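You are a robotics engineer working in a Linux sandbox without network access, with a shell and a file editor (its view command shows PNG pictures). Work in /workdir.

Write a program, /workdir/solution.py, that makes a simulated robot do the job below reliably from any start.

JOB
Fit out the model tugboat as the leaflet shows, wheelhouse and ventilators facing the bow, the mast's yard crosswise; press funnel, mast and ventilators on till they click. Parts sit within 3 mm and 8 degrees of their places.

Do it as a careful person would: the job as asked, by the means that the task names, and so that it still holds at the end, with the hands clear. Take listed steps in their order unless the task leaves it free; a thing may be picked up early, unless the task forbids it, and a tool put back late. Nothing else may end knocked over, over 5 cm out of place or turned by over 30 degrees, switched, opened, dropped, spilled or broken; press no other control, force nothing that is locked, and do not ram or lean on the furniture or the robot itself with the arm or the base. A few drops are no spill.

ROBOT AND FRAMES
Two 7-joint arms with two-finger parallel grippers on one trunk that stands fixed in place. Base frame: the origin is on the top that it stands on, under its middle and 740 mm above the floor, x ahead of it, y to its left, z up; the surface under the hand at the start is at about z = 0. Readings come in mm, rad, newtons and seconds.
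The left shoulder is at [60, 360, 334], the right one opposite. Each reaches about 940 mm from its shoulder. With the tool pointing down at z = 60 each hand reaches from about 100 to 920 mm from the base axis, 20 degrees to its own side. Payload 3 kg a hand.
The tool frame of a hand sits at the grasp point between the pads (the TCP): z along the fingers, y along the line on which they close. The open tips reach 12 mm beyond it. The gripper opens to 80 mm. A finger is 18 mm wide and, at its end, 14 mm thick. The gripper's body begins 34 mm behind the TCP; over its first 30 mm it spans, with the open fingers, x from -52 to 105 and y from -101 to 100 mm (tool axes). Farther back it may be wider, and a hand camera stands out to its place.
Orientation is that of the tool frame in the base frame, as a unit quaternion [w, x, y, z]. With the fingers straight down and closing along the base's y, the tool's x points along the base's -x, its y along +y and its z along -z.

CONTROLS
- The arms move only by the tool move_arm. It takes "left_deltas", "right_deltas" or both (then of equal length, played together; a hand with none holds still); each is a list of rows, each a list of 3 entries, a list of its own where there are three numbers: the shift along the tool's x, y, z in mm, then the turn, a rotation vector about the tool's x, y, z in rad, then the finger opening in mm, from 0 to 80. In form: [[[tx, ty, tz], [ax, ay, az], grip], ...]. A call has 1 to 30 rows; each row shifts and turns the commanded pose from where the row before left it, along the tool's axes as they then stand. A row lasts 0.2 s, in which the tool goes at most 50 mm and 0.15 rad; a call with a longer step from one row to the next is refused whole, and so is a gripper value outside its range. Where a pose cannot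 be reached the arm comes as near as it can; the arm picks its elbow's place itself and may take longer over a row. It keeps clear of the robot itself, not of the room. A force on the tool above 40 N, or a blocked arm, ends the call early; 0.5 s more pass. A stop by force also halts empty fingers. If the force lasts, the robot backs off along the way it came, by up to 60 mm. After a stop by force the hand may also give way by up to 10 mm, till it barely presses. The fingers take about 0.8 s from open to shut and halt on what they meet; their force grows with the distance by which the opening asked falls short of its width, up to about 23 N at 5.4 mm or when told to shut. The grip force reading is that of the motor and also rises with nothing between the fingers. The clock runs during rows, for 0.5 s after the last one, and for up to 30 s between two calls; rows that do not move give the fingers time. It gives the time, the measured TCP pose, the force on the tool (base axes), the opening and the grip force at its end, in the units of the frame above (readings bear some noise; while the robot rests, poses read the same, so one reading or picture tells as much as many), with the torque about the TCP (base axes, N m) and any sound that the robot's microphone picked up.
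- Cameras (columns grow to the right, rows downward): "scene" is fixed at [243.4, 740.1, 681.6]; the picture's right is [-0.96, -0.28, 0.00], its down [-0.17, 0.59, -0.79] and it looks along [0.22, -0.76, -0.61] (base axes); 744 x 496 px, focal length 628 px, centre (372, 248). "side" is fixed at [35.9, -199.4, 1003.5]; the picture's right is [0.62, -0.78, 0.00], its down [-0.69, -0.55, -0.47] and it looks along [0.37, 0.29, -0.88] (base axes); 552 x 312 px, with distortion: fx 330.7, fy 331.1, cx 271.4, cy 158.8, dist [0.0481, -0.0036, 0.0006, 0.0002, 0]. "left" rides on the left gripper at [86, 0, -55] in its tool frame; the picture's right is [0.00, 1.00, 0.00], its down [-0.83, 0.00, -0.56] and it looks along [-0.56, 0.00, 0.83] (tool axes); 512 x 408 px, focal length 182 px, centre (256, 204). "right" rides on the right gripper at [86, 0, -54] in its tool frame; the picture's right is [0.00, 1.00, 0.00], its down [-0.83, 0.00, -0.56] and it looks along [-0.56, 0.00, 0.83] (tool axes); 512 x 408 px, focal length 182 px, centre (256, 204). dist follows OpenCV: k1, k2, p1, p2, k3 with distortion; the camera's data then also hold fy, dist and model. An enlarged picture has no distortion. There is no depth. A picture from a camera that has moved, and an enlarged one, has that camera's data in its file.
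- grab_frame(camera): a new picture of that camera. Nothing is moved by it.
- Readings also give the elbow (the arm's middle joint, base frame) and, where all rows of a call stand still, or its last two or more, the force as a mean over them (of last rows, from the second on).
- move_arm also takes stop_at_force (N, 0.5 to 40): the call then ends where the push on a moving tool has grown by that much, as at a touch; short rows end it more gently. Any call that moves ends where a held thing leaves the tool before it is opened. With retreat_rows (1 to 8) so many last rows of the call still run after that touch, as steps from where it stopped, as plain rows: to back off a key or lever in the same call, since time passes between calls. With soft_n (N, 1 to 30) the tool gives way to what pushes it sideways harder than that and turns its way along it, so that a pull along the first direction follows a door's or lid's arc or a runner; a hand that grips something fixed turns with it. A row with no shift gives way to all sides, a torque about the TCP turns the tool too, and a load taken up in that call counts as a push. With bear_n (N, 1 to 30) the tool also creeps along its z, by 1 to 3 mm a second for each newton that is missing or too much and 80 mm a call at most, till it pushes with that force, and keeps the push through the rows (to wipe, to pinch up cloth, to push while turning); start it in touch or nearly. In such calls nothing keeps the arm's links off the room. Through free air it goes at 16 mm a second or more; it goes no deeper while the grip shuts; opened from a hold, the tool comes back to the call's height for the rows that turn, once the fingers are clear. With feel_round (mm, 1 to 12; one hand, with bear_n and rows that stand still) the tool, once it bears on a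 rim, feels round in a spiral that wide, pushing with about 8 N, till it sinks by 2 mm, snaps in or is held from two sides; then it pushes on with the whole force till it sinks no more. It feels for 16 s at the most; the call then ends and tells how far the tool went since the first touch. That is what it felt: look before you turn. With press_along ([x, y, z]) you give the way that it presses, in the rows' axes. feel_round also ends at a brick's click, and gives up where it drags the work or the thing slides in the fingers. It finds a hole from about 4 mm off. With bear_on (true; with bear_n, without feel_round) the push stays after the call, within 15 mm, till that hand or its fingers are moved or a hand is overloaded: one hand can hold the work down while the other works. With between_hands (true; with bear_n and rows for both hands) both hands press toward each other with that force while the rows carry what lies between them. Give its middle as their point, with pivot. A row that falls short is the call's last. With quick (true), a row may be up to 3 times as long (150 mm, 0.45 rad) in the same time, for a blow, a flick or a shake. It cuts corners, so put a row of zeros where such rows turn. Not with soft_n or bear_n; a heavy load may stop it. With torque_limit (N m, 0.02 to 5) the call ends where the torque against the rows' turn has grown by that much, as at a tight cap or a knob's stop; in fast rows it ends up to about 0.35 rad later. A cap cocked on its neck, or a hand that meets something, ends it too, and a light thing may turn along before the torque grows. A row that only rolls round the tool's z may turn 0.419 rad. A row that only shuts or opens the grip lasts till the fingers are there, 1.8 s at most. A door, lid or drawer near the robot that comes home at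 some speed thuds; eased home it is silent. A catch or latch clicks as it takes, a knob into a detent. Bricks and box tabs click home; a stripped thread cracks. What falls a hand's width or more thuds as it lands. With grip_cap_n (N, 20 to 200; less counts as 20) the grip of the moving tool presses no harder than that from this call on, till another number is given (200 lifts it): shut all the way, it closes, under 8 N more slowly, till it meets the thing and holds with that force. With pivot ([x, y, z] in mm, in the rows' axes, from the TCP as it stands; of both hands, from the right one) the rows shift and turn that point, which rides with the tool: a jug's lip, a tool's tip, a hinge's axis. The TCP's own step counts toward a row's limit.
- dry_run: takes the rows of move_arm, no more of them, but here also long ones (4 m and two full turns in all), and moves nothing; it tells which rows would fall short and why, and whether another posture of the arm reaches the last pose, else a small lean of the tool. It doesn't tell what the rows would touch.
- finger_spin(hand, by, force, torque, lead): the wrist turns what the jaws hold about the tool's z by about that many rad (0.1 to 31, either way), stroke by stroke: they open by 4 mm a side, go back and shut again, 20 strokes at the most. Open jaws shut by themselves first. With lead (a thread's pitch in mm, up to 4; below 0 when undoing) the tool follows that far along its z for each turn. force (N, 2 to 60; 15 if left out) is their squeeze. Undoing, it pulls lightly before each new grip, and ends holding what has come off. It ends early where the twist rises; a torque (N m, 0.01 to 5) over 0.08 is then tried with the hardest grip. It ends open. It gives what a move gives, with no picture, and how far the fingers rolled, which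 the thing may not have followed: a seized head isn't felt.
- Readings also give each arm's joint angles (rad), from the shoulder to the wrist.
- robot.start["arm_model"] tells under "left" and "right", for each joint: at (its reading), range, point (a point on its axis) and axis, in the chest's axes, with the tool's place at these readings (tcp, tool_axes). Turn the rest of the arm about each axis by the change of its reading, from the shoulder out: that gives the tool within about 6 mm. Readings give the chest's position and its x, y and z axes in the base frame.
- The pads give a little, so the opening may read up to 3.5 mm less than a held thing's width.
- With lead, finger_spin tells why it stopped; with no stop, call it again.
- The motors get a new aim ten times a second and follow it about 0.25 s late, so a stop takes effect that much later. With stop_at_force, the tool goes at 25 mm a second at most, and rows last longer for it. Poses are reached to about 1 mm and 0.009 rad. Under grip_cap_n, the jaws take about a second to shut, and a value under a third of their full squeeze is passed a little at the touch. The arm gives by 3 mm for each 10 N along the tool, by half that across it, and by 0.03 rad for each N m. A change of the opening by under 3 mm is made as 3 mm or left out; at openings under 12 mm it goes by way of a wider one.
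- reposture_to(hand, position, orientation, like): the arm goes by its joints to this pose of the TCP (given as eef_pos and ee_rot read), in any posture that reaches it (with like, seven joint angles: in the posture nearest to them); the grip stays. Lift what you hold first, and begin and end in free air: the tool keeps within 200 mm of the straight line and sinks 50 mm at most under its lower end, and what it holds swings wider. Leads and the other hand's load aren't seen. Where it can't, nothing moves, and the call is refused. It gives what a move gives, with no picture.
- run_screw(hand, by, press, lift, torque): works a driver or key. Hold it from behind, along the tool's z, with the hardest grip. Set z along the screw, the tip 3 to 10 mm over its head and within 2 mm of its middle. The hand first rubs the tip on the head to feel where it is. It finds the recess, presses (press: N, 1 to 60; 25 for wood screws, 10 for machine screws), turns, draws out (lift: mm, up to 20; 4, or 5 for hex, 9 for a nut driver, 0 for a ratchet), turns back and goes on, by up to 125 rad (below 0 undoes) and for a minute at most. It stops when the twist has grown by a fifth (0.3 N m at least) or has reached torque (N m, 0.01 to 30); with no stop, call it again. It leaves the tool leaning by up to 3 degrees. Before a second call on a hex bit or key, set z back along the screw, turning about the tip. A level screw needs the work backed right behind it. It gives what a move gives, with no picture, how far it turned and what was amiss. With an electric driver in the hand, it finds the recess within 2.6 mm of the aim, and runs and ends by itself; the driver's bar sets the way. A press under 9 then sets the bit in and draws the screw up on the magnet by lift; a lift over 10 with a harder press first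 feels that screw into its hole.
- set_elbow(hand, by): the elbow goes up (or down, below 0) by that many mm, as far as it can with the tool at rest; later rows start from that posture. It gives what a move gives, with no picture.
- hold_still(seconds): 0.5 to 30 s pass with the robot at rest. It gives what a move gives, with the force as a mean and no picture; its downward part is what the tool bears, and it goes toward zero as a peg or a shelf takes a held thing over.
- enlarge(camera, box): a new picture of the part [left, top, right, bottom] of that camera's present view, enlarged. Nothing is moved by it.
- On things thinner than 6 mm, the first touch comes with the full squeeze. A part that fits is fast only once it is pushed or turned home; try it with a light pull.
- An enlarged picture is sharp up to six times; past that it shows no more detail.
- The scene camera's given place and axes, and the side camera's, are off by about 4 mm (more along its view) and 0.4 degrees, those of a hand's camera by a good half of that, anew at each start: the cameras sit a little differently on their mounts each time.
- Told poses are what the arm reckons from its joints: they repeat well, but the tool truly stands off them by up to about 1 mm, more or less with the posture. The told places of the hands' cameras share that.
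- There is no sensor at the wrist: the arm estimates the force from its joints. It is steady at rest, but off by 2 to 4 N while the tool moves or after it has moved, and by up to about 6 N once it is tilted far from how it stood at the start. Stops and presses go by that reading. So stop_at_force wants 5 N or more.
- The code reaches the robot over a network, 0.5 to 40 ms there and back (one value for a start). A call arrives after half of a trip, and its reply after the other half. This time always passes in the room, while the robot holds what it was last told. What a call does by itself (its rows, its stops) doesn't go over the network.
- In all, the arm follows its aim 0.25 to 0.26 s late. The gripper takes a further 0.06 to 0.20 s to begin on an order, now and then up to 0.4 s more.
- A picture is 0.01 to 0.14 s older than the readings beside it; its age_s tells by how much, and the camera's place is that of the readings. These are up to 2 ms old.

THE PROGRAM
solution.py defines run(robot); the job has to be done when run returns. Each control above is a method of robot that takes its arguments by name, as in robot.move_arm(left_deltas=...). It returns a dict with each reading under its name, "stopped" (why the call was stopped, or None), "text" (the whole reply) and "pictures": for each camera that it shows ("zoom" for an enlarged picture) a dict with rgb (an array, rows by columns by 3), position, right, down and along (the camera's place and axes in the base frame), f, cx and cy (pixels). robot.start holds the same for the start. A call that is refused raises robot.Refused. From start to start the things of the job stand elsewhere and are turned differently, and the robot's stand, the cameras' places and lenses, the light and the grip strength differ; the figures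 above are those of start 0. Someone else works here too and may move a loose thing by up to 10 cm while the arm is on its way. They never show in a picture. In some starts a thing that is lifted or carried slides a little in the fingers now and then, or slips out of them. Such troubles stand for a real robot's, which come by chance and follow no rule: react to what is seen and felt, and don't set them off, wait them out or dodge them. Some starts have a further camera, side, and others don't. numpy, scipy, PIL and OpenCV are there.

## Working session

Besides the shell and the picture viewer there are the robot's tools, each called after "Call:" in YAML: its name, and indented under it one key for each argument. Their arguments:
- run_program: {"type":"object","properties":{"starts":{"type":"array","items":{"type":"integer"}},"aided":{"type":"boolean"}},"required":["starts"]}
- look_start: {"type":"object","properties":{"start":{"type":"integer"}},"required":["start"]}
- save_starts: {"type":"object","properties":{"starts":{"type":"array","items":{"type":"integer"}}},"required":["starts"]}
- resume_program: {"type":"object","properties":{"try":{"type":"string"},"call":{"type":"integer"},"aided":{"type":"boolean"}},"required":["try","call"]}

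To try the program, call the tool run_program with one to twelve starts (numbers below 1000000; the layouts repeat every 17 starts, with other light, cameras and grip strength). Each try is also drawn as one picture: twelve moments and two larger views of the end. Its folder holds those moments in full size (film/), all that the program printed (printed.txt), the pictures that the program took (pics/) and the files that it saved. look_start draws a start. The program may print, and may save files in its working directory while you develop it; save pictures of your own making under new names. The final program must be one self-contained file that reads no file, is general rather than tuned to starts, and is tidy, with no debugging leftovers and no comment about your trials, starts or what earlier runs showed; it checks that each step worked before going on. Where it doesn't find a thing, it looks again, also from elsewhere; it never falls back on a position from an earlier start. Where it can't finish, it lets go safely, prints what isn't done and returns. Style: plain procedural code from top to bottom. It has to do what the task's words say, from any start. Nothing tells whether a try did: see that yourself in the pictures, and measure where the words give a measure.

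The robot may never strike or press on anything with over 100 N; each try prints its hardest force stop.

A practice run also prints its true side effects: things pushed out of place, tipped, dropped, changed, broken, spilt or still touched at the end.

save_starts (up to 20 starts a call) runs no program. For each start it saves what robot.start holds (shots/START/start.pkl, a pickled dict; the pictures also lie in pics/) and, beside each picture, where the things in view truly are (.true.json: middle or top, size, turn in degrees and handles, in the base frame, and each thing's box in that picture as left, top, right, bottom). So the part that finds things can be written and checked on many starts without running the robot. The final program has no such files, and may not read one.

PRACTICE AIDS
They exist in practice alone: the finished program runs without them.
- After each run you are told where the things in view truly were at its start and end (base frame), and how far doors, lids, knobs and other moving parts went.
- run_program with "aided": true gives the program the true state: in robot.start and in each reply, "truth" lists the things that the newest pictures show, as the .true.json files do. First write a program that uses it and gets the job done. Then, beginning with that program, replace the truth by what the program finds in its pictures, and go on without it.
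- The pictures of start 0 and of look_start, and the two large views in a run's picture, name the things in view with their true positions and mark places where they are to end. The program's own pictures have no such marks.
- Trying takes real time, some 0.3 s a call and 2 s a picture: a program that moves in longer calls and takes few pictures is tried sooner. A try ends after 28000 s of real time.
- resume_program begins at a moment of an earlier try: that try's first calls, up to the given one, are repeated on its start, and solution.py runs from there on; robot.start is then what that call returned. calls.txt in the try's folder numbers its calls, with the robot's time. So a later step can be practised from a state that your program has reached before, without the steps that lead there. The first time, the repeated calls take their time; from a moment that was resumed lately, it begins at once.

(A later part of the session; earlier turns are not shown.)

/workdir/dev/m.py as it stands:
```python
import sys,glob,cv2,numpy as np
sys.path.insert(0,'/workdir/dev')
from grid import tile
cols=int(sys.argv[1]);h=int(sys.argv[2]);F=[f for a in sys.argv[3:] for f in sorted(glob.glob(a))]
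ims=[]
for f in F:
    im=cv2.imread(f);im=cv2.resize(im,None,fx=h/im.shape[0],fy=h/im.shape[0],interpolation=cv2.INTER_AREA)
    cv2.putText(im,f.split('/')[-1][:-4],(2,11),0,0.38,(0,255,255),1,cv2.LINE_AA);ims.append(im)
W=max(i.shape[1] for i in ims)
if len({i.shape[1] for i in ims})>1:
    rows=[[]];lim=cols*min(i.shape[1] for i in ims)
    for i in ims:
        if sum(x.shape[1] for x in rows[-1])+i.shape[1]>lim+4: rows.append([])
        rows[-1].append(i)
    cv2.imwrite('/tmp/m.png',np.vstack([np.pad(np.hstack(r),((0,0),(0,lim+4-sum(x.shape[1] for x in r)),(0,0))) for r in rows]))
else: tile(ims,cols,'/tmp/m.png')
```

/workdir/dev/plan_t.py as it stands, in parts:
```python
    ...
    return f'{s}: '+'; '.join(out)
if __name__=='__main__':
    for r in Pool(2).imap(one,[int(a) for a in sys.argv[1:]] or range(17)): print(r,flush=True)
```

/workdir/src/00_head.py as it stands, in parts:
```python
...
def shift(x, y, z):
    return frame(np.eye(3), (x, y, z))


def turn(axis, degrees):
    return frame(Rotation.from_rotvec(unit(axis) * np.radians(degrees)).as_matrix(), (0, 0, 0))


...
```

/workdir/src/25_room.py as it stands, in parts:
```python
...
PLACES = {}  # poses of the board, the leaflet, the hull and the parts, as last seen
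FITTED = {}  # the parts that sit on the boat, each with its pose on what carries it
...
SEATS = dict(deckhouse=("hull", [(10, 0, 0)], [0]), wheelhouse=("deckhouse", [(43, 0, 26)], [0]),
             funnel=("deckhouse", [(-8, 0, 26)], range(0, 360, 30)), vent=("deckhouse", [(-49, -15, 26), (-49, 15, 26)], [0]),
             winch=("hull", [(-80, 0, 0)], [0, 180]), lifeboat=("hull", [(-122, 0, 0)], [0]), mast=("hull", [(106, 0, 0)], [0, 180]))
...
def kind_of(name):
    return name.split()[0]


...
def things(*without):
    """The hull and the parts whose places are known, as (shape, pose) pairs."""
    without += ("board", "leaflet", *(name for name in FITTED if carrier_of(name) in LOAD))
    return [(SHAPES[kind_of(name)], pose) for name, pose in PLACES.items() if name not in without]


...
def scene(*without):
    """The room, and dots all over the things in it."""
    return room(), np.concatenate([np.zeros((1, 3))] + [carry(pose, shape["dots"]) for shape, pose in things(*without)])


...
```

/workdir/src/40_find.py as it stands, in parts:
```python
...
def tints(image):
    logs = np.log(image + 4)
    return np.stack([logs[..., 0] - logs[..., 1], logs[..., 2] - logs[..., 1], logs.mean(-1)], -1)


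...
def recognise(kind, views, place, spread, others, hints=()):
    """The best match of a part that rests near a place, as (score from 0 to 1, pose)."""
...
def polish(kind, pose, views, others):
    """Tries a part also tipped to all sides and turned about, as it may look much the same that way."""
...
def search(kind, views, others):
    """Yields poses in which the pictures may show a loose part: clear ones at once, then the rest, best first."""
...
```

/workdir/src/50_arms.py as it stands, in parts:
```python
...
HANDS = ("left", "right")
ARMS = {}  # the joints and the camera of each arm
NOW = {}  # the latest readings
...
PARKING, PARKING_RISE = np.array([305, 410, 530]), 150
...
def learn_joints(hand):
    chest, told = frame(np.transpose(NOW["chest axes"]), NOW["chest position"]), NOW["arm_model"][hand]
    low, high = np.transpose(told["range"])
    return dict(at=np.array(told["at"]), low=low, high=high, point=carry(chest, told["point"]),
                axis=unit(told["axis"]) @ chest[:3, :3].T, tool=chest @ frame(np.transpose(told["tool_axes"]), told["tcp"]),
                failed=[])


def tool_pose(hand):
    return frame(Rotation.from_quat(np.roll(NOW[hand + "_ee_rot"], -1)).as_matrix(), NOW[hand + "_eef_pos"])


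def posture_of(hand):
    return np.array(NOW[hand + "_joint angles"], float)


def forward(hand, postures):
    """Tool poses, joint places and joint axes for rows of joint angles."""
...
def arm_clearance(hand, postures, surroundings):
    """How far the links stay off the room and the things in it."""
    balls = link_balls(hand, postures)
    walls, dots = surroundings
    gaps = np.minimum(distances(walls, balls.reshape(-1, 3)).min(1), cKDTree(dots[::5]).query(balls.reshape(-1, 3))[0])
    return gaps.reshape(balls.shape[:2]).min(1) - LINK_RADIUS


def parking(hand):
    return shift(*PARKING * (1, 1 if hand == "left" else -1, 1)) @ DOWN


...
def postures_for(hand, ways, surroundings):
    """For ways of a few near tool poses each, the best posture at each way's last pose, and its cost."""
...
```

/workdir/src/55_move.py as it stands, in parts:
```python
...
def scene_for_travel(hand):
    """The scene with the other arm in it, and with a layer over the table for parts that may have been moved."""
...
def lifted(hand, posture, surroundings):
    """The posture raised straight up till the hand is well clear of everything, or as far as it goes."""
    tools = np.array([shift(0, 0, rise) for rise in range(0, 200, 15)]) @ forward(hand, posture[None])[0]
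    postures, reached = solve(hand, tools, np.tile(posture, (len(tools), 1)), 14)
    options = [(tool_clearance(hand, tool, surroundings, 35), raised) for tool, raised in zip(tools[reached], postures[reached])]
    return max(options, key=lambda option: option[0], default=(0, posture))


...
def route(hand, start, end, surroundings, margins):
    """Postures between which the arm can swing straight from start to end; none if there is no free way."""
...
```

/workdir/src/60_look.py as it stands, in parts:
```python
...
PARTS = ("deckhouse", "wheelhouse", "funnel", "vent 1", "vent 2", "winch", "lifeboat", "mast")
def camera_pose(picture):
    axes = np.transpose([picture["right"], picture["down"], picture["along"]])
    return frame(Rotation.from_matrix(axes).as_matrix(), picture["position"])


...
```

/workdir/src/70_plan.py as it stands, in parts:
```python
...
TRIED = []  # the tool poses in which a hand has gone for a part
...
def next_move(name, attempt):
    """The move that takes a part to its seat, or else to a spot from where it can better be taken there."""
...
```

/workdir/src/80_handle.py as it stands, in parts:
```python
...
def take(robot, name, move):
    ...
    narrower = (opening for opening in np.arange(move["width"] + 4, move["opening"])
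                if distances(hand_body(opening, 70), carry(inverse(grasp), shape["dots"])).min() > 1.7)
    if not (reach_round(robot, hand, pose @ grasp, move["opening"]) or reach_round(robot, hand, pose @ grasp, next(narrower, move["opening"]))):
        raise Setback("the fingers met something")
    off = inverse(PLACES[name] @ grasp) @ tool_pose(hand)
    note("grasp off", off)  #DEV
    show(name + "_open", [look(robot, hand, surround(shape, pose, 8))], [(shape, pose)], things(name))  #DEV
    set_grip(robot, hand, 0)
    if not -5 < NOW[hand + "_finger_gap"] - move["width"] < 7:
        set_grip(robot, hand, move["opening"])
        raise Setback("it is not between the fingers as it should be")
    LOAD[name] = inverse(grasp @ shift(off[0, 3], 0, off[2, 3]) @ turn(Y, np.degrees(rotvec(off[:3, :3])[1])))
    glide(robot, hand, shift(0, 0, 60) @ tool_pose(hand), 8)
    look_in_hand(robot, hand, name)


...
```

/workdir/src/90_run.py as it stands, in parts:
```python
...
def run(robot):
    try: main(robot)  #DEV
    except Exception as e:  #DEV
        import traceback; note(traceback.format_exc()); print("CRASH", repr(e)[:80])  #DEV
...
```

```bash
cd /workdir/runs/029_start149; sed -n 141,215p calls.txt | awk '{printf "%s %s %s | ", $1,$2,$4}'; echo; python3 - <<'E'
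import json,glob
for f in sorted(glob.glob('pics/*_zoom.json'))[:62]:
    d=json.load(open(f)); print(f[5:8],[round(x) for x in d['position']],round(d['f']),{k:v for k,v in d.items() if k in('time','t','age_s')} if f.endswith('1_zoom.json') else '',end=' | ')
E
ls pics | head -8; ls film
```

```text
141 221.1 reposture_to | 142 222.2 move_arm | 143 222.2 enlarge | 144 225.1 move_arm | 145 225.1 enlarge | 146 225.9 move_arm | 147 226.7 move_arm | 148 227.4 move_arm | 149 228.5 move_arm | 150 232.1 move_arm | 151 238.0 move_arm | 152 240.1 move_arm | 153 240.2 enlarge | 154 240.4 enlarge | 155 242.4 move_arm | 156 244.2 reposture_to | 157 246.0 reposture_to | 158 246.7 move_arm | 159 248.3 move_arm | 160 248.4 enlarge | 161 250.1 move_arm | 162 250.1 enlarge | 163 250.4 enlarge | 164 252.5 move_arm | 165 253.2 move_arm | 166 253.9 move_arm | 167 254.0 enlarge | 168 255.2 enlarge | 169 258.4 move_arm | 170 258.4 enlarge | 171 259.9 reposture_to | 172 260.6 move_arm | 173 262.2 move_arm | 174 262.3 enlarge | 175 264.0 move_arm | 176 264.0 enlarge | 177 264.3 enlarge | 178 266.3 move_arm | 179 267.1 move_arm | 180 267.8 move_arm | 181 267.8 enlarge | 182 268.1 enlarge | 183 269.3 move_arm | 184 270.0 move_arm | 185 272.6 move_arm | 186 272.6 enlarge | 187 272.9 enlarge | 188 274.8 move_arm | 189 275.5 move_arm | 190 278.0 move_arm | 191 278.1 enlarge | 192 279.5 move_arm | 193 281.1 reposture_to | 194 282.6 reposture_to | 195 284.0 reposture_to | 196 284.8 move_arm | 197 286.1 move_arm | 198 287.4 move_arm | 199 289.0 reposture_to | 200 290.5 reposture_to | 201 292.6 reposture_to | 202 294.6 reposture_to | 203 295.3 move_arm | 204 295.4 enlarge | 205 296.7 move_arm | 206 296.7 enlarge | 207 302.8 move_arm | 208 306.1 reposture_to | 209 307.2 move_arm | 210 307.2 enlarge | 211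 310.2 move_arm | 212 310.2 enlarge | 213 311.0 move_arm | 214 312.1 move_arm | 215 315.7 move_arm | 
014 [265, 61, 404] 234  | 015 [265, 61, 404] 182  | 027 [267, -62, 404] 232  | 028 [267, -62, 404] 182  | 032 [334, -278, 392] 452  | 033 [334, -278, 392] 650  | 034 [334, -278, 392] 686  | 037 [335, -99, 392] 452  | 038 [335, -99, 392] 655  | 039 [335, -99, 392] 684  | 050 [334, 266, 390] 449  | 051 [334, 266, 390] 650 {'age_s': 0.019} | 052 [334, 266, 390] 684  | 055 [334, 85, 390] 452  | 056 [334, 85, 390] 650  | 057 [334, 85, 390] 686  | 061 [352, 208, 225] 449 {'age_s': 0.045} | 063 [352, 289, 225] 449  | 078 [350, 225, 203] 842  | 080 [295, 170, 203] 842  | 095 [346, -168, 213] 988  | 097 [401, -222, 213] 979  | 100 [265, 60, 404] 239  | 100 [265, 61, 404] 182 {'age_s': 0.017} | 101 [266, -62, 405] 241 {'age_s': 0.032} | 101 [266, -62, 405] 182  | 101 [334, -273, 391] 452  | 101 [334, -273, 391] 650  | 101 [334, -273, 391] 686  | 101 [345, -208, 202] 1059 {'age_s': 0.024} | 102 [335, -94, 391] 452  | 102 [335, -94, 391] 655 {'age_s': 0.029} | 102 [335, -94, 391] 684  | 103 [332, 269, 390] 452 {'age_s': 0.033} | 103 [332, 269, 390] 650  | 103 [332, 269, 390] 686  | 103 [333, 89, 390] 452  | 103 [333, 89, 390] 655  | 103 [333, 89, 390] 684  | 103 [345, -286, 202] 1044  | 104 [274, -284, 221] 1057  | 104 [216, -227, 221] 1057  | 104 [239, -135, 203] 1090  | 105 [240, -56, 203] 1082  | 105 [239, -82, 190] 603  | 105 [294, -140, 190] 600  | 106 [209, -22, 207] 1090  | 106 [151, 32, 206] 1082  | 108 [108, -110, 390] 454  | 108 [108, -110, 390] 655 {'age_s': 0.021} | 108 [108, -110, 390] 686  | 109 [109, 106, 392] 452 {'age_s': 0.019} | 109 [109, 106, 392] 650  | 109 [109, 106, 392] 684  | 110 [313, 449, 390] 452  | 110 [313, 449, 390] 655  | 110 [313, 449, 390] 686  | 110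 [568, 405, 390] 452  | 110 [568, 405, 390] 650  | 111 [568, 405, 390] 684  | 112 [567, -377, 391] 452 {'age_s': 0.017} | 112 [567, -377, 391] 650  | 000_left.json
000_left.png
000_right.json
000_right.png
000_scene.json
000_scene.png
000_side.json
000_side.png
00_0s.png
01_55s.png
02_147s.png
03_275s.png
04_434s.png
05_745s.png
06_1167s.png
07_1461s.png
08_1833s.png
09_2254s.png
10_3103s.png
11_3457s.png
```

```bash
cd /workdir/runs/029_start149; python3 - <<'E'
import json,glob,re
fs=sorted(glob.glob('pics/*_zoom.json'),key=lambda f:int(re.search(r'(\d+)_',f).group(1)))
for f in fs[16:64]:
    d=json.load(open(f)); print(re.search(r'(\d+)_',f).group(1),[round(x) for x in d['position']],round(d['f']),end=' | ')
E
ls pics | grep -v json | sort -n | sed -n 1,120p | tr '\n' ' '
```

```text
061 [352, 208, 225] 449 | 063 [352, 289, 225] 449 | 078 [350, 225, 203] 842 | 080 [295, 170, 203] 842 | 095 [346, -168, 213] 988 | 097 [401, -222, 213] 979 | 101 [345, -208, 202] 1059 | 103 [345, -286, 202] 1044 | 118 [344, -145, 223] 1082 | 120 [286, -88, 224] 1090 | 133 [239, -84, 190] 598 | 135 [296, -141, 189] 603 | 149 [199, 212, 216] 1090 | 151 [200, 293, 216] 1082 | 155 [218, 33, 209] 1082 | 157 [161, 90, 208] 1082 | 160 [340, 156, 209] 592 | 162 [284, 213, 207] 588 | 167 [345, 258, 175] 358 | 169 [332, 266, 138] 328 | 178 [321, 270, 168] 262 | 179 [322, 270, 168] 236 | 186 [440, -18, 236] 416 | 188 [399, -61, 226] 261 | 189 [399, -61, 225] 469 | 193 [398, -59, 193] 261 | 194 [398, -60, 193] 236 | 196 [398, -60, 228] 268 | 201 [453, -18, 238] 454 | 203 [409, -60, 229] 267 | 204 [409, -60, 229] 463 | 208 [410, -61, 196] 268 | 209 [410, -61, 196] 388 | 213 [410, -59, 179] 267 | 214 [410, -59, 179] 267 | 219 [410, -42, 227] 274 | 233 [348, -167, 212] 988 | 235 [404, -223, 213] 988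 | 240 [262, -226, 169] 782 | 242 [254, -223, 129] 749 | 248 [248, -221, 159] 506 | 255 [366, 78, 253] 664 | 257 [410, 120, 242] 497 | 258 [410, 120, 242] 1090 | 262 [409, 122, 210] 497 | 263 [409, 122, 210] 926 | 267 [410, 121, 191] 497 | 268 [410, 121, 191] 497 | 000_left.png 000_right.png 000_scene.png 000_side.png 014_zoom.png 015_zoom.png 027_zoom.png 028_zoom.png 032_zoom.png 033_zoom.png 034_zoom.png 037_zoom.png 038_zoom.png 039_zoom.png 050_zoom.png 051_zoom.png 052_zoom.png 055_zoom.png 056_zoom.png 057_zoom.png 061_zoom.png 063_zoom.png 078_zoom.png 080_zoom.png 095_zoom.png 097_zoom.png 101_zoom.png 103_zoom.png 118_zoom.png 120_zoom.png 133_zoom.png 135_zoom.png 149_zoom.png 151_zoom.png 155_zoom.png 157_zoom.png 160_zoom.png 162_zoom.png 167_zoom.png 169_zoom.png 178_zoom.png 179_zoom.png 186_zoom.png 188_zoom.png 189_zoom.png 193_zoom.png 194_zoom.png 196_zoom.png 201_zoom.png 203_zoom.png 204_zoom.png 208_zoom.png 209_zoom.png 213_zoom.png 214_zoom.png 219_zoom.png 233_zoom.png 235_zoom.png 240_zoom.png 242_zoom.png 248_zoom.png 255_zoom.png 257_zoom.png 258_zoom.png 262_zoom.png 263_zoom.png 267_zoom.png 268_zoom.png 273_zoom.png 287_zoom.png 289_zoom.png 293_zoom.png 294_zoom.png 295_zoom.png 298_zoom.png 299_zoom.png 300_zoom.png 310_zoom.png 311_zoom.png 312_zoom.png 315_zoom.png 316_zoom.png 317_zoom.png 321_zoom.png 322_zoom.png 323_zoom.png 333_zoom.png 334_zoom.png 335_zoom.png 345_zoom.png 346_zoom.png 347_zoom.png 351_zoom.png 352_zoom.png 353_zoom.png 364_zoom.png 365_zoom.png 366_zoom.png 371_zoom.png 372_zoom.png 373_zoom.png 376_zoom.png 377_zoom.png 378_zoom.png 381_zoom.png 382_zoom.png 383_zoom.png 391_zoom.png 392_zoom.png 393_zoom.png 396_zoom.png 397_zoom.png 398_zoom.png 402_zoom.png 403_zoom.png 404_zoom.png 414_zoom.png 415_zoom.png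 416_zoom.png 425_zoom.png 
```

```bash
cd /workdir/runs/029_start149/pics; python3 /workdir/dev/m.py 4 300 050_zoom.png 061_zoom.png 078_zoom.png 080_zoom.png 149_zoom.png 167_zoom.png 169_zoom.png 178_zoom.png 179_zoom.png 287_zoom.png 289_zoom.png 311_zoom.png
```

```text
(no output)
```

View /tmp/m.png

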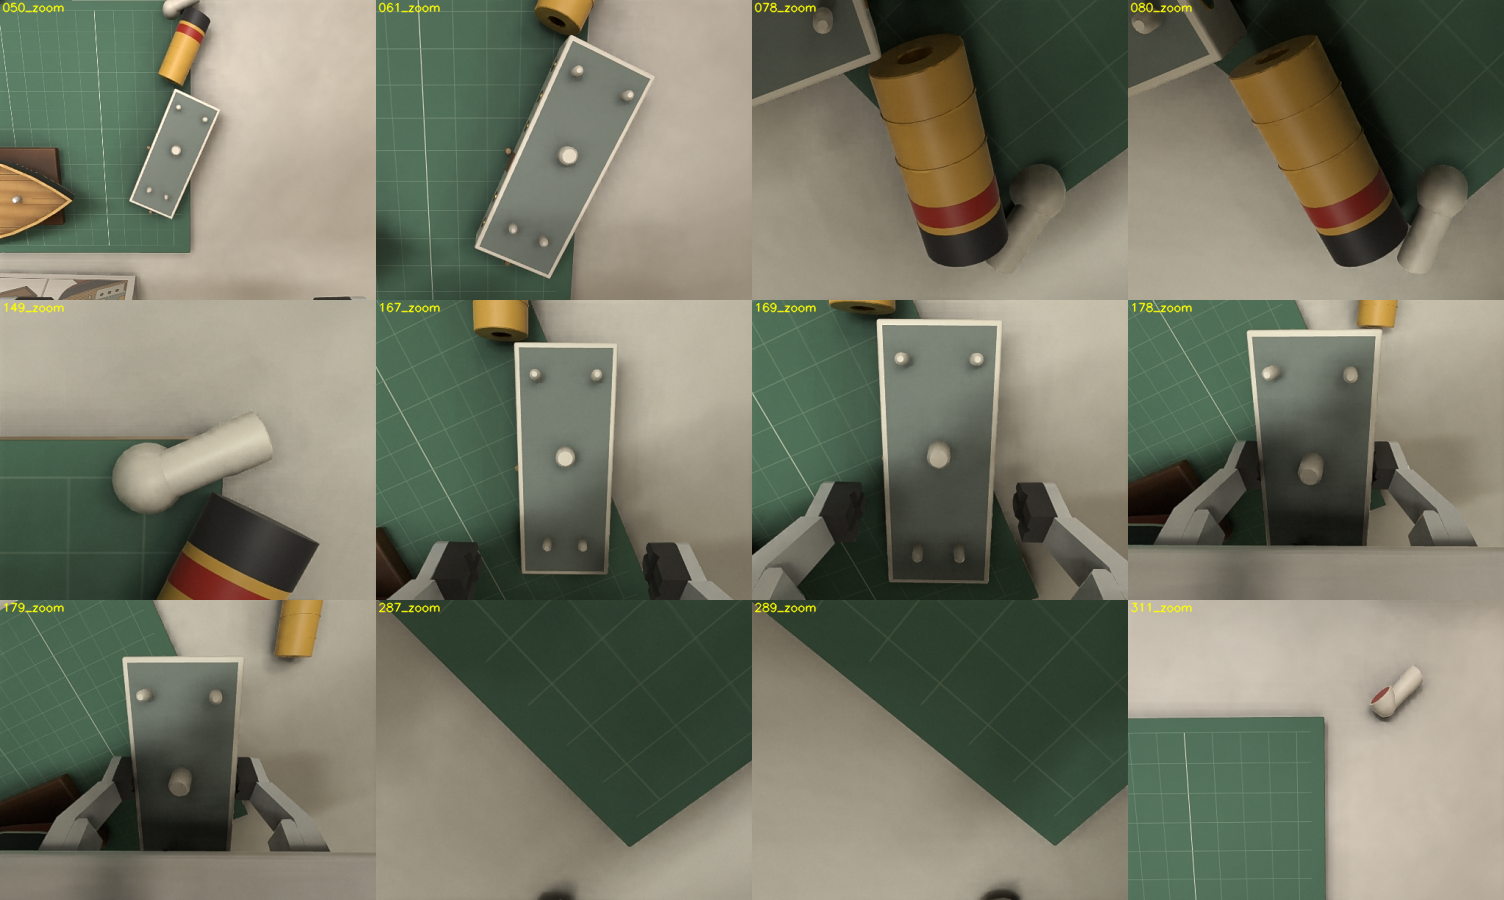

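```bash
cd /workdir/runs/029_start149; python3 /workdir/dev/m.py 3 400 pics/000_scene.png pics/000_side.png film/11_3457s.png ../029_start148/film/1[01]*.png; python3 - <<'E'
import json,glob
d=json.load(open(glob.glob('/workdir/shots/3/pics/*scene.true.json')[0]))
for t in (d if isinstance(d,list) else d.get('things',d)): print(str(t)[:170])
E
```

```text
{'name': 'deckhouse', 'centre': [205.0, 221.0, 25.0], 'size': [130.0, 52.0, 35.0], 'yaw': -108.0, 'tilt': 10, 'foot_top_z': [0.0, 50.0], 'box': [372, 393, 461, 488]}
{'name': 'wheelhouse', 'centre': [229.0, -58.0, 34.0], 'size': [37.0, 43.0, 49.0], 'yaw': -39.0, 'tilt': 0, 'foot_top_z': [9.0, 58.0], 'box': [449, 280, 485, 318]}
{'name': 'towing winch', 'centre': [286.0, -212.0, 24.0], 'size': [22.0, 34.0, 30.0], 'yaw': 138.0, 'tilt': 0, 'foot_top_z': [9.0, 39.0], 'box': [448, 231, 470, 254]}
{'name': 'lifeboat', 'centre': [306.0, -39.0, 23.0], 'size': [24.0, 60.0, 27.0], 'yaw': 47.0, 'tilt': 0, 'foot_top_z': [9.0, 36.0], 'box': [407, 281, 429, 310]}
{'name': 'funnel', 'centre': [330.0, 175.0, 23.0], 'size': [28.0, 28.0, 68.0], 'yaw': -84.0, 'tilt': 90, 'foot_top_z': [6.0, 39.0], 'box': [322, 368, 375, 399]}
{'name': 'cowl ventilator', 'centre': [174.0, 138.0, 7.0], 'size': [15.0, 18.0, 38.0], 'yaw': 2.0, 'tilt': 88, 'foot_top_z': [-5.0, 19.0], 'box': [457, 394, 468, 412]}
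{'name': 'cowl ventilator', 'centre': [285.0, 97.0, 16.0], 'size': [15.0, 18.0, 38.0], 'yaw': -151.0, 'tilt': 90, 'foot_top_z': [9.0, 24.0], 'box': [386, 353, 412, 367]}
{'name': 'mast', 'centre': [233.0, -232.0, 14.0], 'size': [15.0, 48.0, 120.0], 'yaw': 118.0, 'tilt': 93, 'foot_top_z': [2.0, 26.0], 'box': [465, 231, 515, 263]}
{'name': 'tugboat leaflet', 'centre': [615.0, -29.0, 133.0], 'size': [420.0, 193.0, 265.0], 'yaw': -89.0, 'tilt': 0, 'foot_top_z': [0.0, 265.0], 'box': [115, 78, 348, 359
{'name': 'tugboat hull', 'centre': [410.0, -9.0, 47.0], 'size': [322.0, 97.0, 75.0], 'yaw': -90.0, 'tilt': 0, 'foot_top_z': [9.0, 84.0], 'box': [291, 211, 403, 354]}
{'name': 'green project board', 'centre': [355.0, -9.0, 9.0], 'size': [550.0, 280.0, 17.0], 'yaw': -90.0, 'tilt': 0, 'foot_top_z': [0.0, 17.0], 'box': [214, 205, 504, 463
```

View /tmp/m.png

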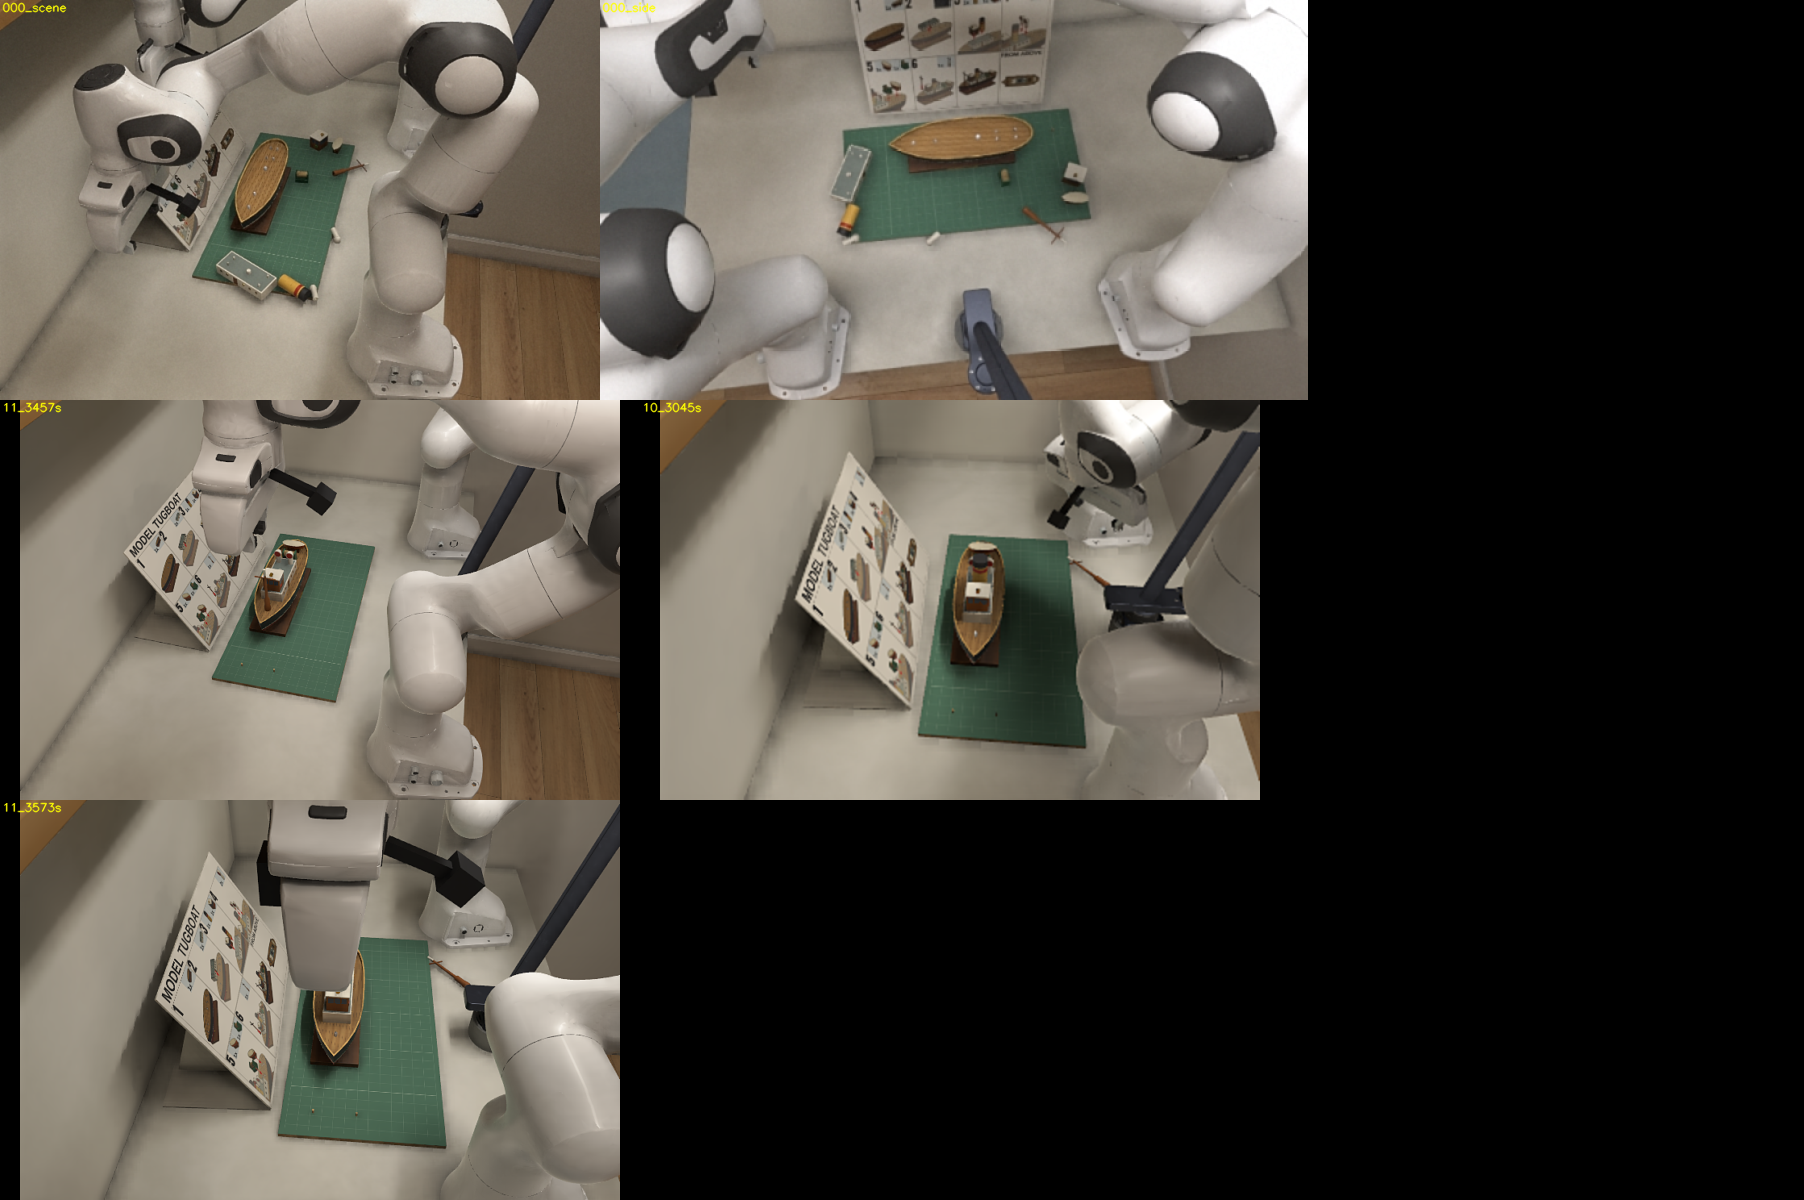

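```bash
cd /workdir/runs/029_start149; python3 - <<'E'
import json,glob,re,numpy as np,subprocess
fs=sorted(glob.glob('pics/*_zoom.json'),key=lambda f:int(re.search(r'(\d+)_',f).group(1)))
out=[]
for f in fs:
    d=json.load(open(f))
    if d['position'][1]>350:
        r=np.array([472,675,14])-d['position']
        z=r@d['along'];u=d['cx']+d['f']*(r@d['right'])/z;v=d['cy']+d['f']*(r@d['down'])/z
        print(re.search(r'(\d+)_',f).group(1),[round(x) for x in d['position']],round(d['f']),round(u),round(v),end=' | ')
        if 0<u<512 and 0<v<408: out.append(f[:-5]+'.png')
print(out)
subprocess.run(['python3','/workdir/dev/m.py','3','400']+out[:6])
E
```

```text
345 [314, 444, 390] 449 515 346 | 346 [314, 444, 390] 650 633 665 | 347 [314, 444, 390] 684 651 327 | 351 [570, 401, 390] 449 341 -285 | 352 [570, 401, 390] 650 379 -249 | 353 [570, 401, 390] 680 382 -629 | 425 [295, 489, 371] 360 425 347 | 426 [295, 489, 371] 475 479 510 | 427 [295, 489, 371] 593 535 330 | 432 [540, 424, 372] 360 584 61 | 433 [540, 424, 372] 475 691 134 | 434 [540, 424, 372] 593 796 -140 | 509 [322, 392, 395] 478 595 348 | 510 [322, 392, 395] 705 756 684 | 511 [322, 392, 395] 706 759 331 | 615 [256, 378, 200] 1090 2480 1922 | 631 [355, 358, 80] 1082 4687 1786 | 1102 [313, 449, 390] 452 512 347 | 1103 [313, 449, 390] 655 628 670 | 1104 [313, 449, 390] 686 644 331 | 1108 [568, 405, 390] 452 339 -279 | 1109 [568, 405, 390] 650 377 -236 | 1110 [568, 405, 390] 684 381 -618 | 1183 [294, 494, 371] 359 421 347 | 1184 [294, 494, 371] 470 474 503 | 1185 [294, 494, 371] 592 529 331 | 1189 [539, 429, 371] 359 578 64 | 1190 [539, 429, 371] 470 679 132 | 1191 [539, 429, 371] 593 786 -136 | 1265 [321, 397, 395] 477 591 348 | 1266 [321, 397, 395] 710 754 686 | 1267 [321, 397, 395] 706 751 332 | 1564 [312, 450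, 390] 452 513 347 | 1565 [312, 450, 390] 655 628 670 | 1566 [312, 450, 390] 684 645 331 | 1570 [568, 405, 391] 454 339 -275 | 1571 [568, 405, 391] 660 376 -234 | 1572 [568, 405, 391] 686 381 -610 | 1644 [293, 494, 371] 358 420 347 | 1645 [293, 494, 371] 470 473 505 | 1646 [293, 494, 371] 592 528 332 | 1651 [540, 428, 371] 362 579 62 | 1652 [540, 428, 371] 475 682 136 | 1653 [540, 428, 371] 596 787 -140 | 1726 [320, 397, 395] 478 594 349 | 1727 [320, 397, 395] 710 760 687 | 1728 [320, 397, 395] 710 756 331 | 2142 [313, 450, 390] 452 512 348 | 2143 [313, 450, 390] 655 628 671 | 2144 [313, 450, 390] 684 644 332 | 2148 [567, 406, 390] 452 341 -278 | 2149 [567, 406, 390] 650 376 -236 | 2150 [567, 406, 390] 686 383 -623 | 2223 [294, 494, 371] 360 424 347 | 2224 [294, 494, 371] 475 477 509 | 2225 [294, 494, 371] 596 531 332 | 2229 [539, 428, 372] 362 580 64 | 2230 [539, 428, 372] 475 682 137 | 2231 [539, 428, 372] 596 788 -136 | 2304 [320, 397, 395] 480 593 350 | 2305 [320, 397, 395] 710 757 686 | 2306 [320, 397, 395] 706 752 332 | ['pics/425_zoom.png', 'pics/1102_zoom.png', 'pics/1183_zoom.png', 'pics/1644_zoom.png', 'pics/2223_zoom.png']
```

View /tmp/m.png

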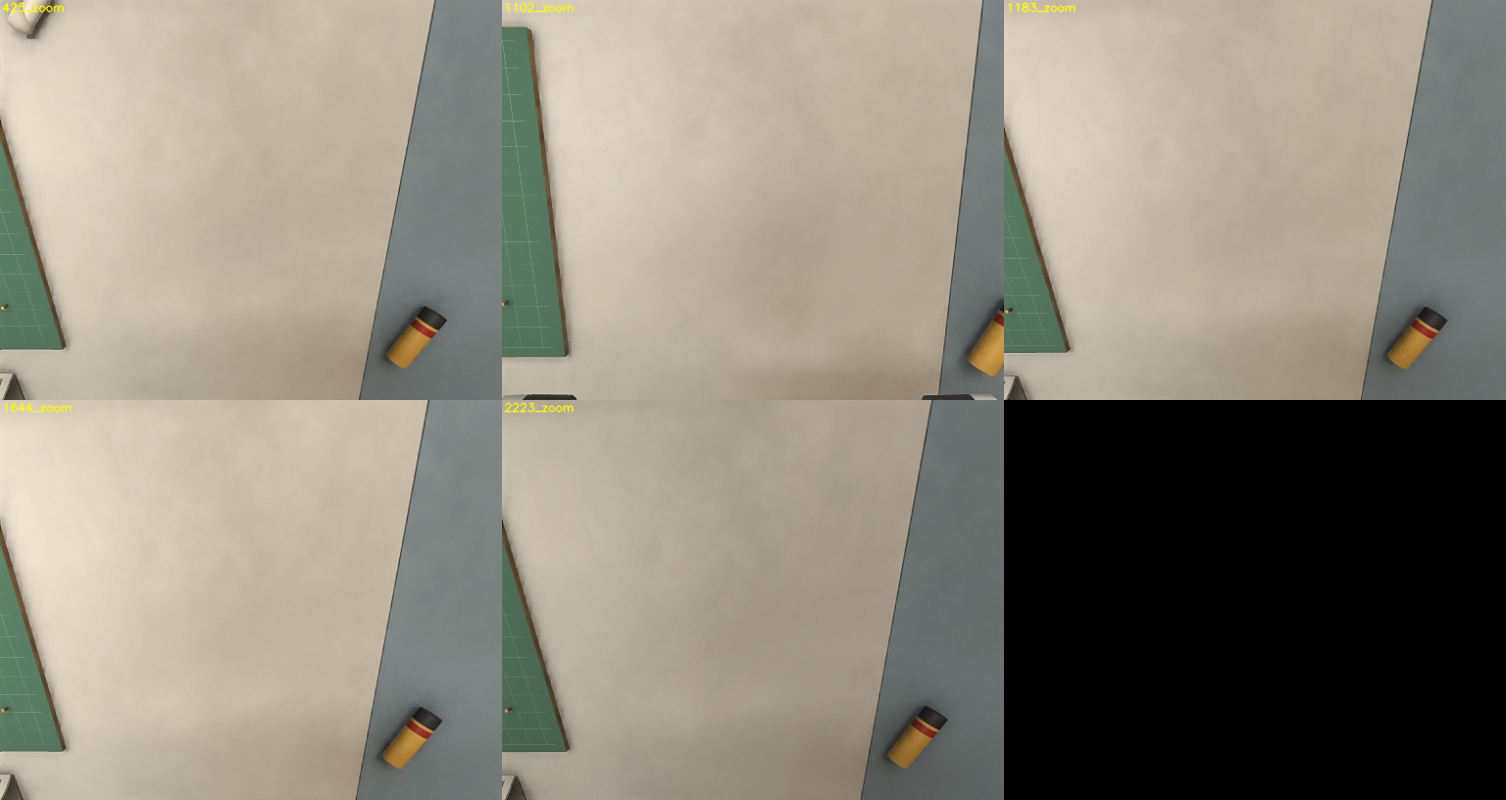

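```bash
cd /workdir/runs/029_start148; wc -l calls.txt; tail -75 calls.txt | awk '{printf "%s %s %s %s| ", $1,$2,$4,$5}'; echo; sort printed.txt | uniq -c; python3 - <<'E'
import json,glob,re,numpy as np,subprocess
fs=sorted(glob.glob('pics/*_zoom.json'),key=lambda f:int(re.search(r'(\d+)_',f).group(1)))
for f in fs[-14:]:
    d=json.load(open(f)); print(re.search(r'(\d+)_',f).group(1),[round(x) for x in d['position']],round(d['f']),end=' | ')
import glob
subprocess.run(['python3','/workdir/dev/m.py','4','280']+[f[:-5]+'.png' for f in fs[-4:]]+[f'/workdir/runs/029_start{s}/pics/000_left.png' for s in (139,140,143,149)]+sorted(glob.glob('/workdir/runs/029_start*/pics/000_side.png'))[:3])
E
ls /workdir/shots
```

```text
2011 calls.txt
1937 3402.4 move_arm | 1938 3403.7 move_arm | 1939 3405.0 move_arm | 1940 3406.5 reposture_to | 1941 3407.2 move_arm | 1942 3407.2 enlarge | 1943 3407.3 enlarge | 1944 3407.3 enlarge | 1945 3409.1 reposture_to | 1946 3409.8 move_arm | 1947 3409.8 enlarge | 1948 3409.8 enlarge | 1949 3409.8 enlarge | 1950 3416.9 reposture_to | 1951 3419.0 reposture_to | 1952 3419.7 move_arm | 1953 3419.7 enlarge | 1954 3421.0 move_arm | 1955 3421.1 enlarge | 1956 3425.2 reposture_to | 1957 3425.9 move_arm | 1958 3425.9 enlarge | 1959 3427.2 move_arm | 1960 3427.2 enlarge | 1961 3449.8 move_arm | 1962 3452.1 reposture_to | 1963 3453.2 move_arm | 1964 3454.3 move_arm | 1965 3455.4 move_arm | 1966 3456.1 move_arm | 1967 3456.8 move_arm | 1968 3459.0 reposture_to | 1969 3460.8 reposture_to | 1970 3461.5 move_arm | 1971 3461.5 enlarge | 1972 3462.9 move_arm | 1973 3462.9 enlarge | 1974 3485.1 move_arm | 1975 3487.3 reposture_to | 1976 3488.4 move_arm | 1977 3489.6 move_arm | 1978 3490.7 move_arm | 1979 3491.4 move_arm | 1980 3492.2 move_arm | 1981 3494.4 reposture_to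 | 1982 3496.2 reposture_to | 1983 3496.9 move_arm | 1984 3496.9 enlarge | 1985 3498.2 move_arm | 1986 3498.2 enlarge | 1987 3522.5 move_arm | 1988 3524.7 reposture_to | 1989 3525.8 move_arm | 1990 3527.0 move_arm | 1991 3528.1 move_arm | 1992 3528.8 move_arm | 1993 3529.5 move_arm | 1994 3531.8 reposture_to | 1995 3533.6 reposture_to | 1996 3534.3 move_arm | 1997 3534.3 enlarge | 1998 3535.6 move_arm | 1999 3535.7 enlarge | 2000 3558.3 move_arm | 2001 3560.5 reposture_to | 2002 3561.8 move_arm | 2003 3562.9 move_arm | 2004 3564.1 move_arm | 2005 3564.8 move_arm | 2006 3565.6 move_arm | 2007 3567.4 reposture_to | 2008 3569.0 reposture_to | 2009 3570.8 reposture_to | 2010 3571.5 move_arm | 2011 3572.8 move_arm | 
      1 Not done: mast is not in its place
     47 mast: the arm does not get there
      2 vent 2: it has slid too far in the fingers
      1 vent 2: it is no longer there
2057 [234, 258, 390] 679 | 2060 [234, 78, 391] 449 | 2061 [234, 78, 391] 650 | 2062 [234, 78, 391] 680 | 2066 [174, -22, 251] 959 | 2068 [230, -80, 252] 959 | 2071 [173, -20, 247] 963 | 2073 [231, -76, 248] 963 | 2085 [173, -19, 247] 963 | 2087 [230, -76, 248] 959 | 2099 [173, -20, 248] 963 | 2101 [230, -76, 248] 950 | 2113 [172, -20, 248] 969 | 2115 [229, -76, 248] 959 | 0
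1
10
11
12
122
13
14
15
16
2
3
4
5
6
7
8
9
```

View /tmp/m.png

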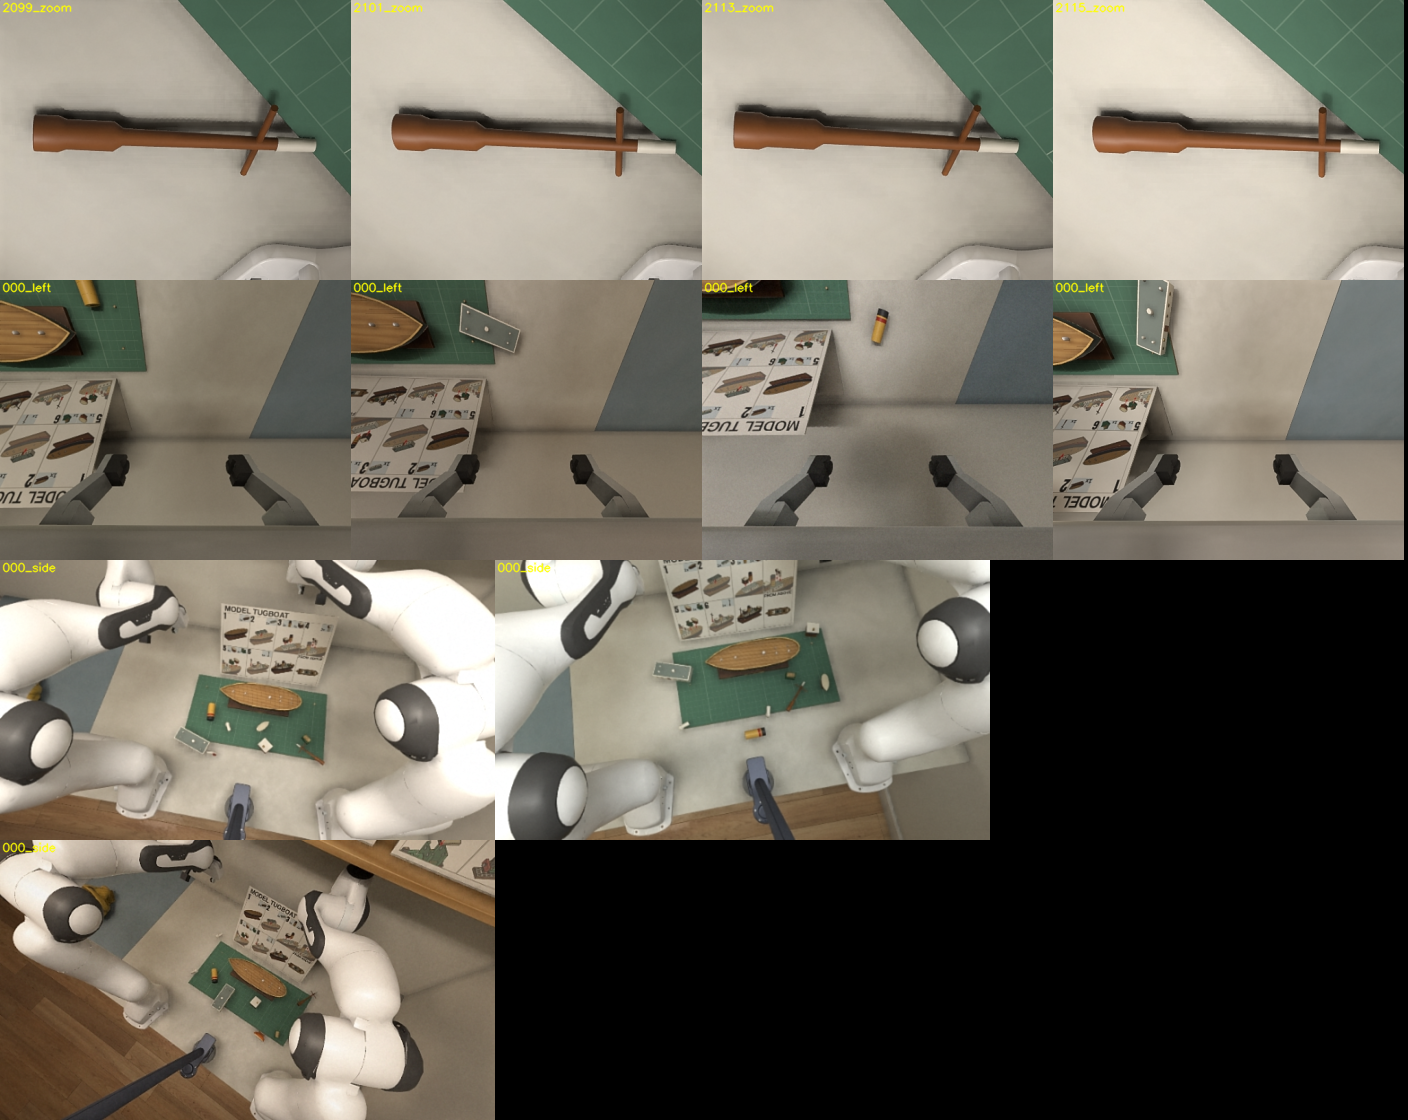

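```bash
cd /workdir/dev; export OMP_NUM_THREADS=1 OPENBLAS_NUM_THREADS=1; cat > t148.py <<'E'
from lib import *
import json,time
from PIL import Image
NOW.update(pickle.load(open('/workdir/shots/12/start.pkl','rb')))
for h in HANDS: ARMS[h]=dict(learn_joints(h),grip=80)
T={t['name']:t for t in json.load(open('/workdir/shots/12/pics/000_scene.true.json'))} if 0 else None
import glob
T={}
for f in glob.glob('/workdir/shots/12/pics/*.true.json'):
    d=json.load(open(f))
    for t in (d if isinstance(d,list) else d.get('things',d)): T[t['name']]=t
bx,by,_=T['green project board']['centre'];hx,hy,_=T['tugboat hull']['centre'];lx,ly,_=T['tugboat leaflet']['centre']
print(bx,by,hx,hy,lx,ly,T['mast'])
PLACES['board']=shift(bx,by,0);PLACES['hull']=shift(hx,hy,76)@turn(Z,90);PLACES['leaflet']=shift(lx-96,ly,0)
for n in PARTS[:-1]:
    c,p,_=SEATS[kind_of(n)];FITTED[n]=shift(*p[n=='vent 2']);PLACES[n]=PLACES[c]@FITTED[n]
def v(n):
    d=json.load(open(f'/workdir/runs/029_start148/pics/{n}_zoom.json'));im=np.array(Image.open(f'/workdir/runs/029_start148/pics/{n}_zoom.png').convert('RGB'))
    cam=camera_pose(d);image=cv2.GaussianBlur(im.astype(np.float32),(0,0),1);t=tints(image)
    g=np.median(t[t[...,0]<-0.15],axis=0)
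    return dict(n=n,to_camera=inverse(cam),eye=cam[:3,3],f=d['f'],centre=np.array([d['cx'],d['cy']])-.5,size=np.array([512,408]),hands=[],image=image,tint=t-g)
V=[v(2113),v(2115)]
s,p=recognise('mast',V,np.array([77,-175,0.]),16,things());print(s,p)
s,p=polish('mast',p,V,things());print(s,p)
PLACES['mast']=p
pickle.dump((dict(PLACES),dict(FITTED)),open('p148.pkl','wb'))
E
python3 t148.py; cat > t148b.py <<'E'
from lib import *
import time
NOW.update(pickle.load(open('/workdir/shots/12/start.pkl','rb')))
for h in HANDS: ARMS[h]=dict(learn_joints(h),grip=80)
a,b=pickle.load(open('p148.pkl','rb'));PLACES.update(a);FITTED.update(b)
def put(h,tool):
    q=postures_for(h,[[tool]],scene())[0][0];NOW[h+'_joint angles']=q;NOW[h+'_eef_pos']=tool[:3,3];NOW[h+'_ee_rot']=np.roll(Rotation.from_matrix(tool[:3,:3]).as_quat(),1)
def tryit(hand,posture,opening):
    other=HANDS[hand=='left'];put(other,parking(other));put(hand,shift(0,0,-PARKING_RISE)@parking(hand));NOW[hand+'_finger_gap']=opening
    S=scene_for_travel(hand)
    (first,start),(last,end)=lifted(hand,posture_of(hand),S),lifted(hand,posture,S)
    t=time.time();stops=route(hand,start,end,S,(first,last)) if last>5 else []
    print(' travel',hand,first,last,len(stops),'end tool',fmt(forward(hand,end[None])[0][0]),'arm gap',arm_clearance(hand,end[None],S),round(time.time()-t,1))
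    if not stops: ARMS[hand]['failed'].append(posture)
    return len(stops)
if __name__=='__main__':
  for attempt in range(3):
    t=time.time();m=next_move('mast',attempt);print(m and {k:fmt(x) for k,x in m.items()},time.time()-t)
    if m:
        print(fmt(PLACES['mast']@m['grasp']));TRIED.append(PLACES['mast']@m['grasp']);tryit(m['hand'],m['posture'],m['opening'])
E
time python3 t148b.py
```

```text
255.0 -9.0 310.0 -9.0 519.0 10.0 {'name': 'mast', 'centre': [117.0, -172.0, 12.0], 'size': [15.0, 48.0, 120.0], 'yaw': -116.0, 'tilt': 85, 'foot_top_z': [-5.0, 30.0]}
0.18508060338554308 [[   0.31   -0.74   -0.59  103.37]
 [   0.34   -0.49    0.8  -204.91]
 [  -0.88   -0.45    0.1     7.2 ]
 [   0.      0.      0.      1.  ]]
0.2613326157889828 [[   0.67   -0.48   -0.57  106.84]
 [   0.54   -0.21    0.81 -201.84]
 [  -0.51   -0.85    0.12    9.23]
 [   0.      0.      0.      1.  ]]
{'cost': '16.21', 'grasp': '[-1.7 -5.5 51.8|-96.0 -71.0 -70.6]', 'width': '7', 'opening': '15', 'goal': '[310.0 97.0 76.0|-0.0 -0.0 -90.0]', 'hand': 'right', 'posture': '[ 2.54 -1.27 -1.66  2.96 -1.34  1.41 -3.09]', 'final': 'True'} 39.67714190483093
[78.8 -159.5 21.1|76.8 157.7 -26.0]
 travel right 35 35 3 end tool [84.8 -139.9 253.1|76.8 157.7 -26.0] arm gap [43.73] 1.3
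{'cost': '19.19', 'grasp': '[-1.7 -5.5 51.8|-96.0 -71.0 -70.6]', 'width': '7', 'opening': '15', 'goal': '[310.0 97.0 76.0|-0.0 -0.0 -90.0]', 'hand': 'right', 'posture': '[ 2.54 -1.27 -1.66  2.96 -1.34  1.41 -3.09]', 'final': 'True'} 37.49563932418823
[78.8 -159.5 21.1|76.8 157.7 -26.0]
 travel right 35 35 3 end tool [84.8 -139.9 253.1|76.8 157.7 -26.0] arm gap [43.73] 1.5
{'cost': '22.19', 'grasp': '[-1.7 -5.5 51.8|-96.0 -71.0 -70.6]', 'width': '7', 'opening': '15', 'goal': '[310.0 97.0 76.0|-0.0 -0.0 -90.0]', 'hand': 'right', 'posture': '[ 2.54 -1.27 -1.66  2.96 -1.34  1.41 -3.09]', 'final': 'True'} 37.39458227157593
[78.8 -159.5 21.1|76.8 157.7 -26.0]
 travel right 35 35 3 end tool [84.8 -139.9 253.1|76.8 157.7 -26.0] arm gap [43.73] 2.9
real	2m2.231s
user	1m59.609s
sys	0m0.096s
```

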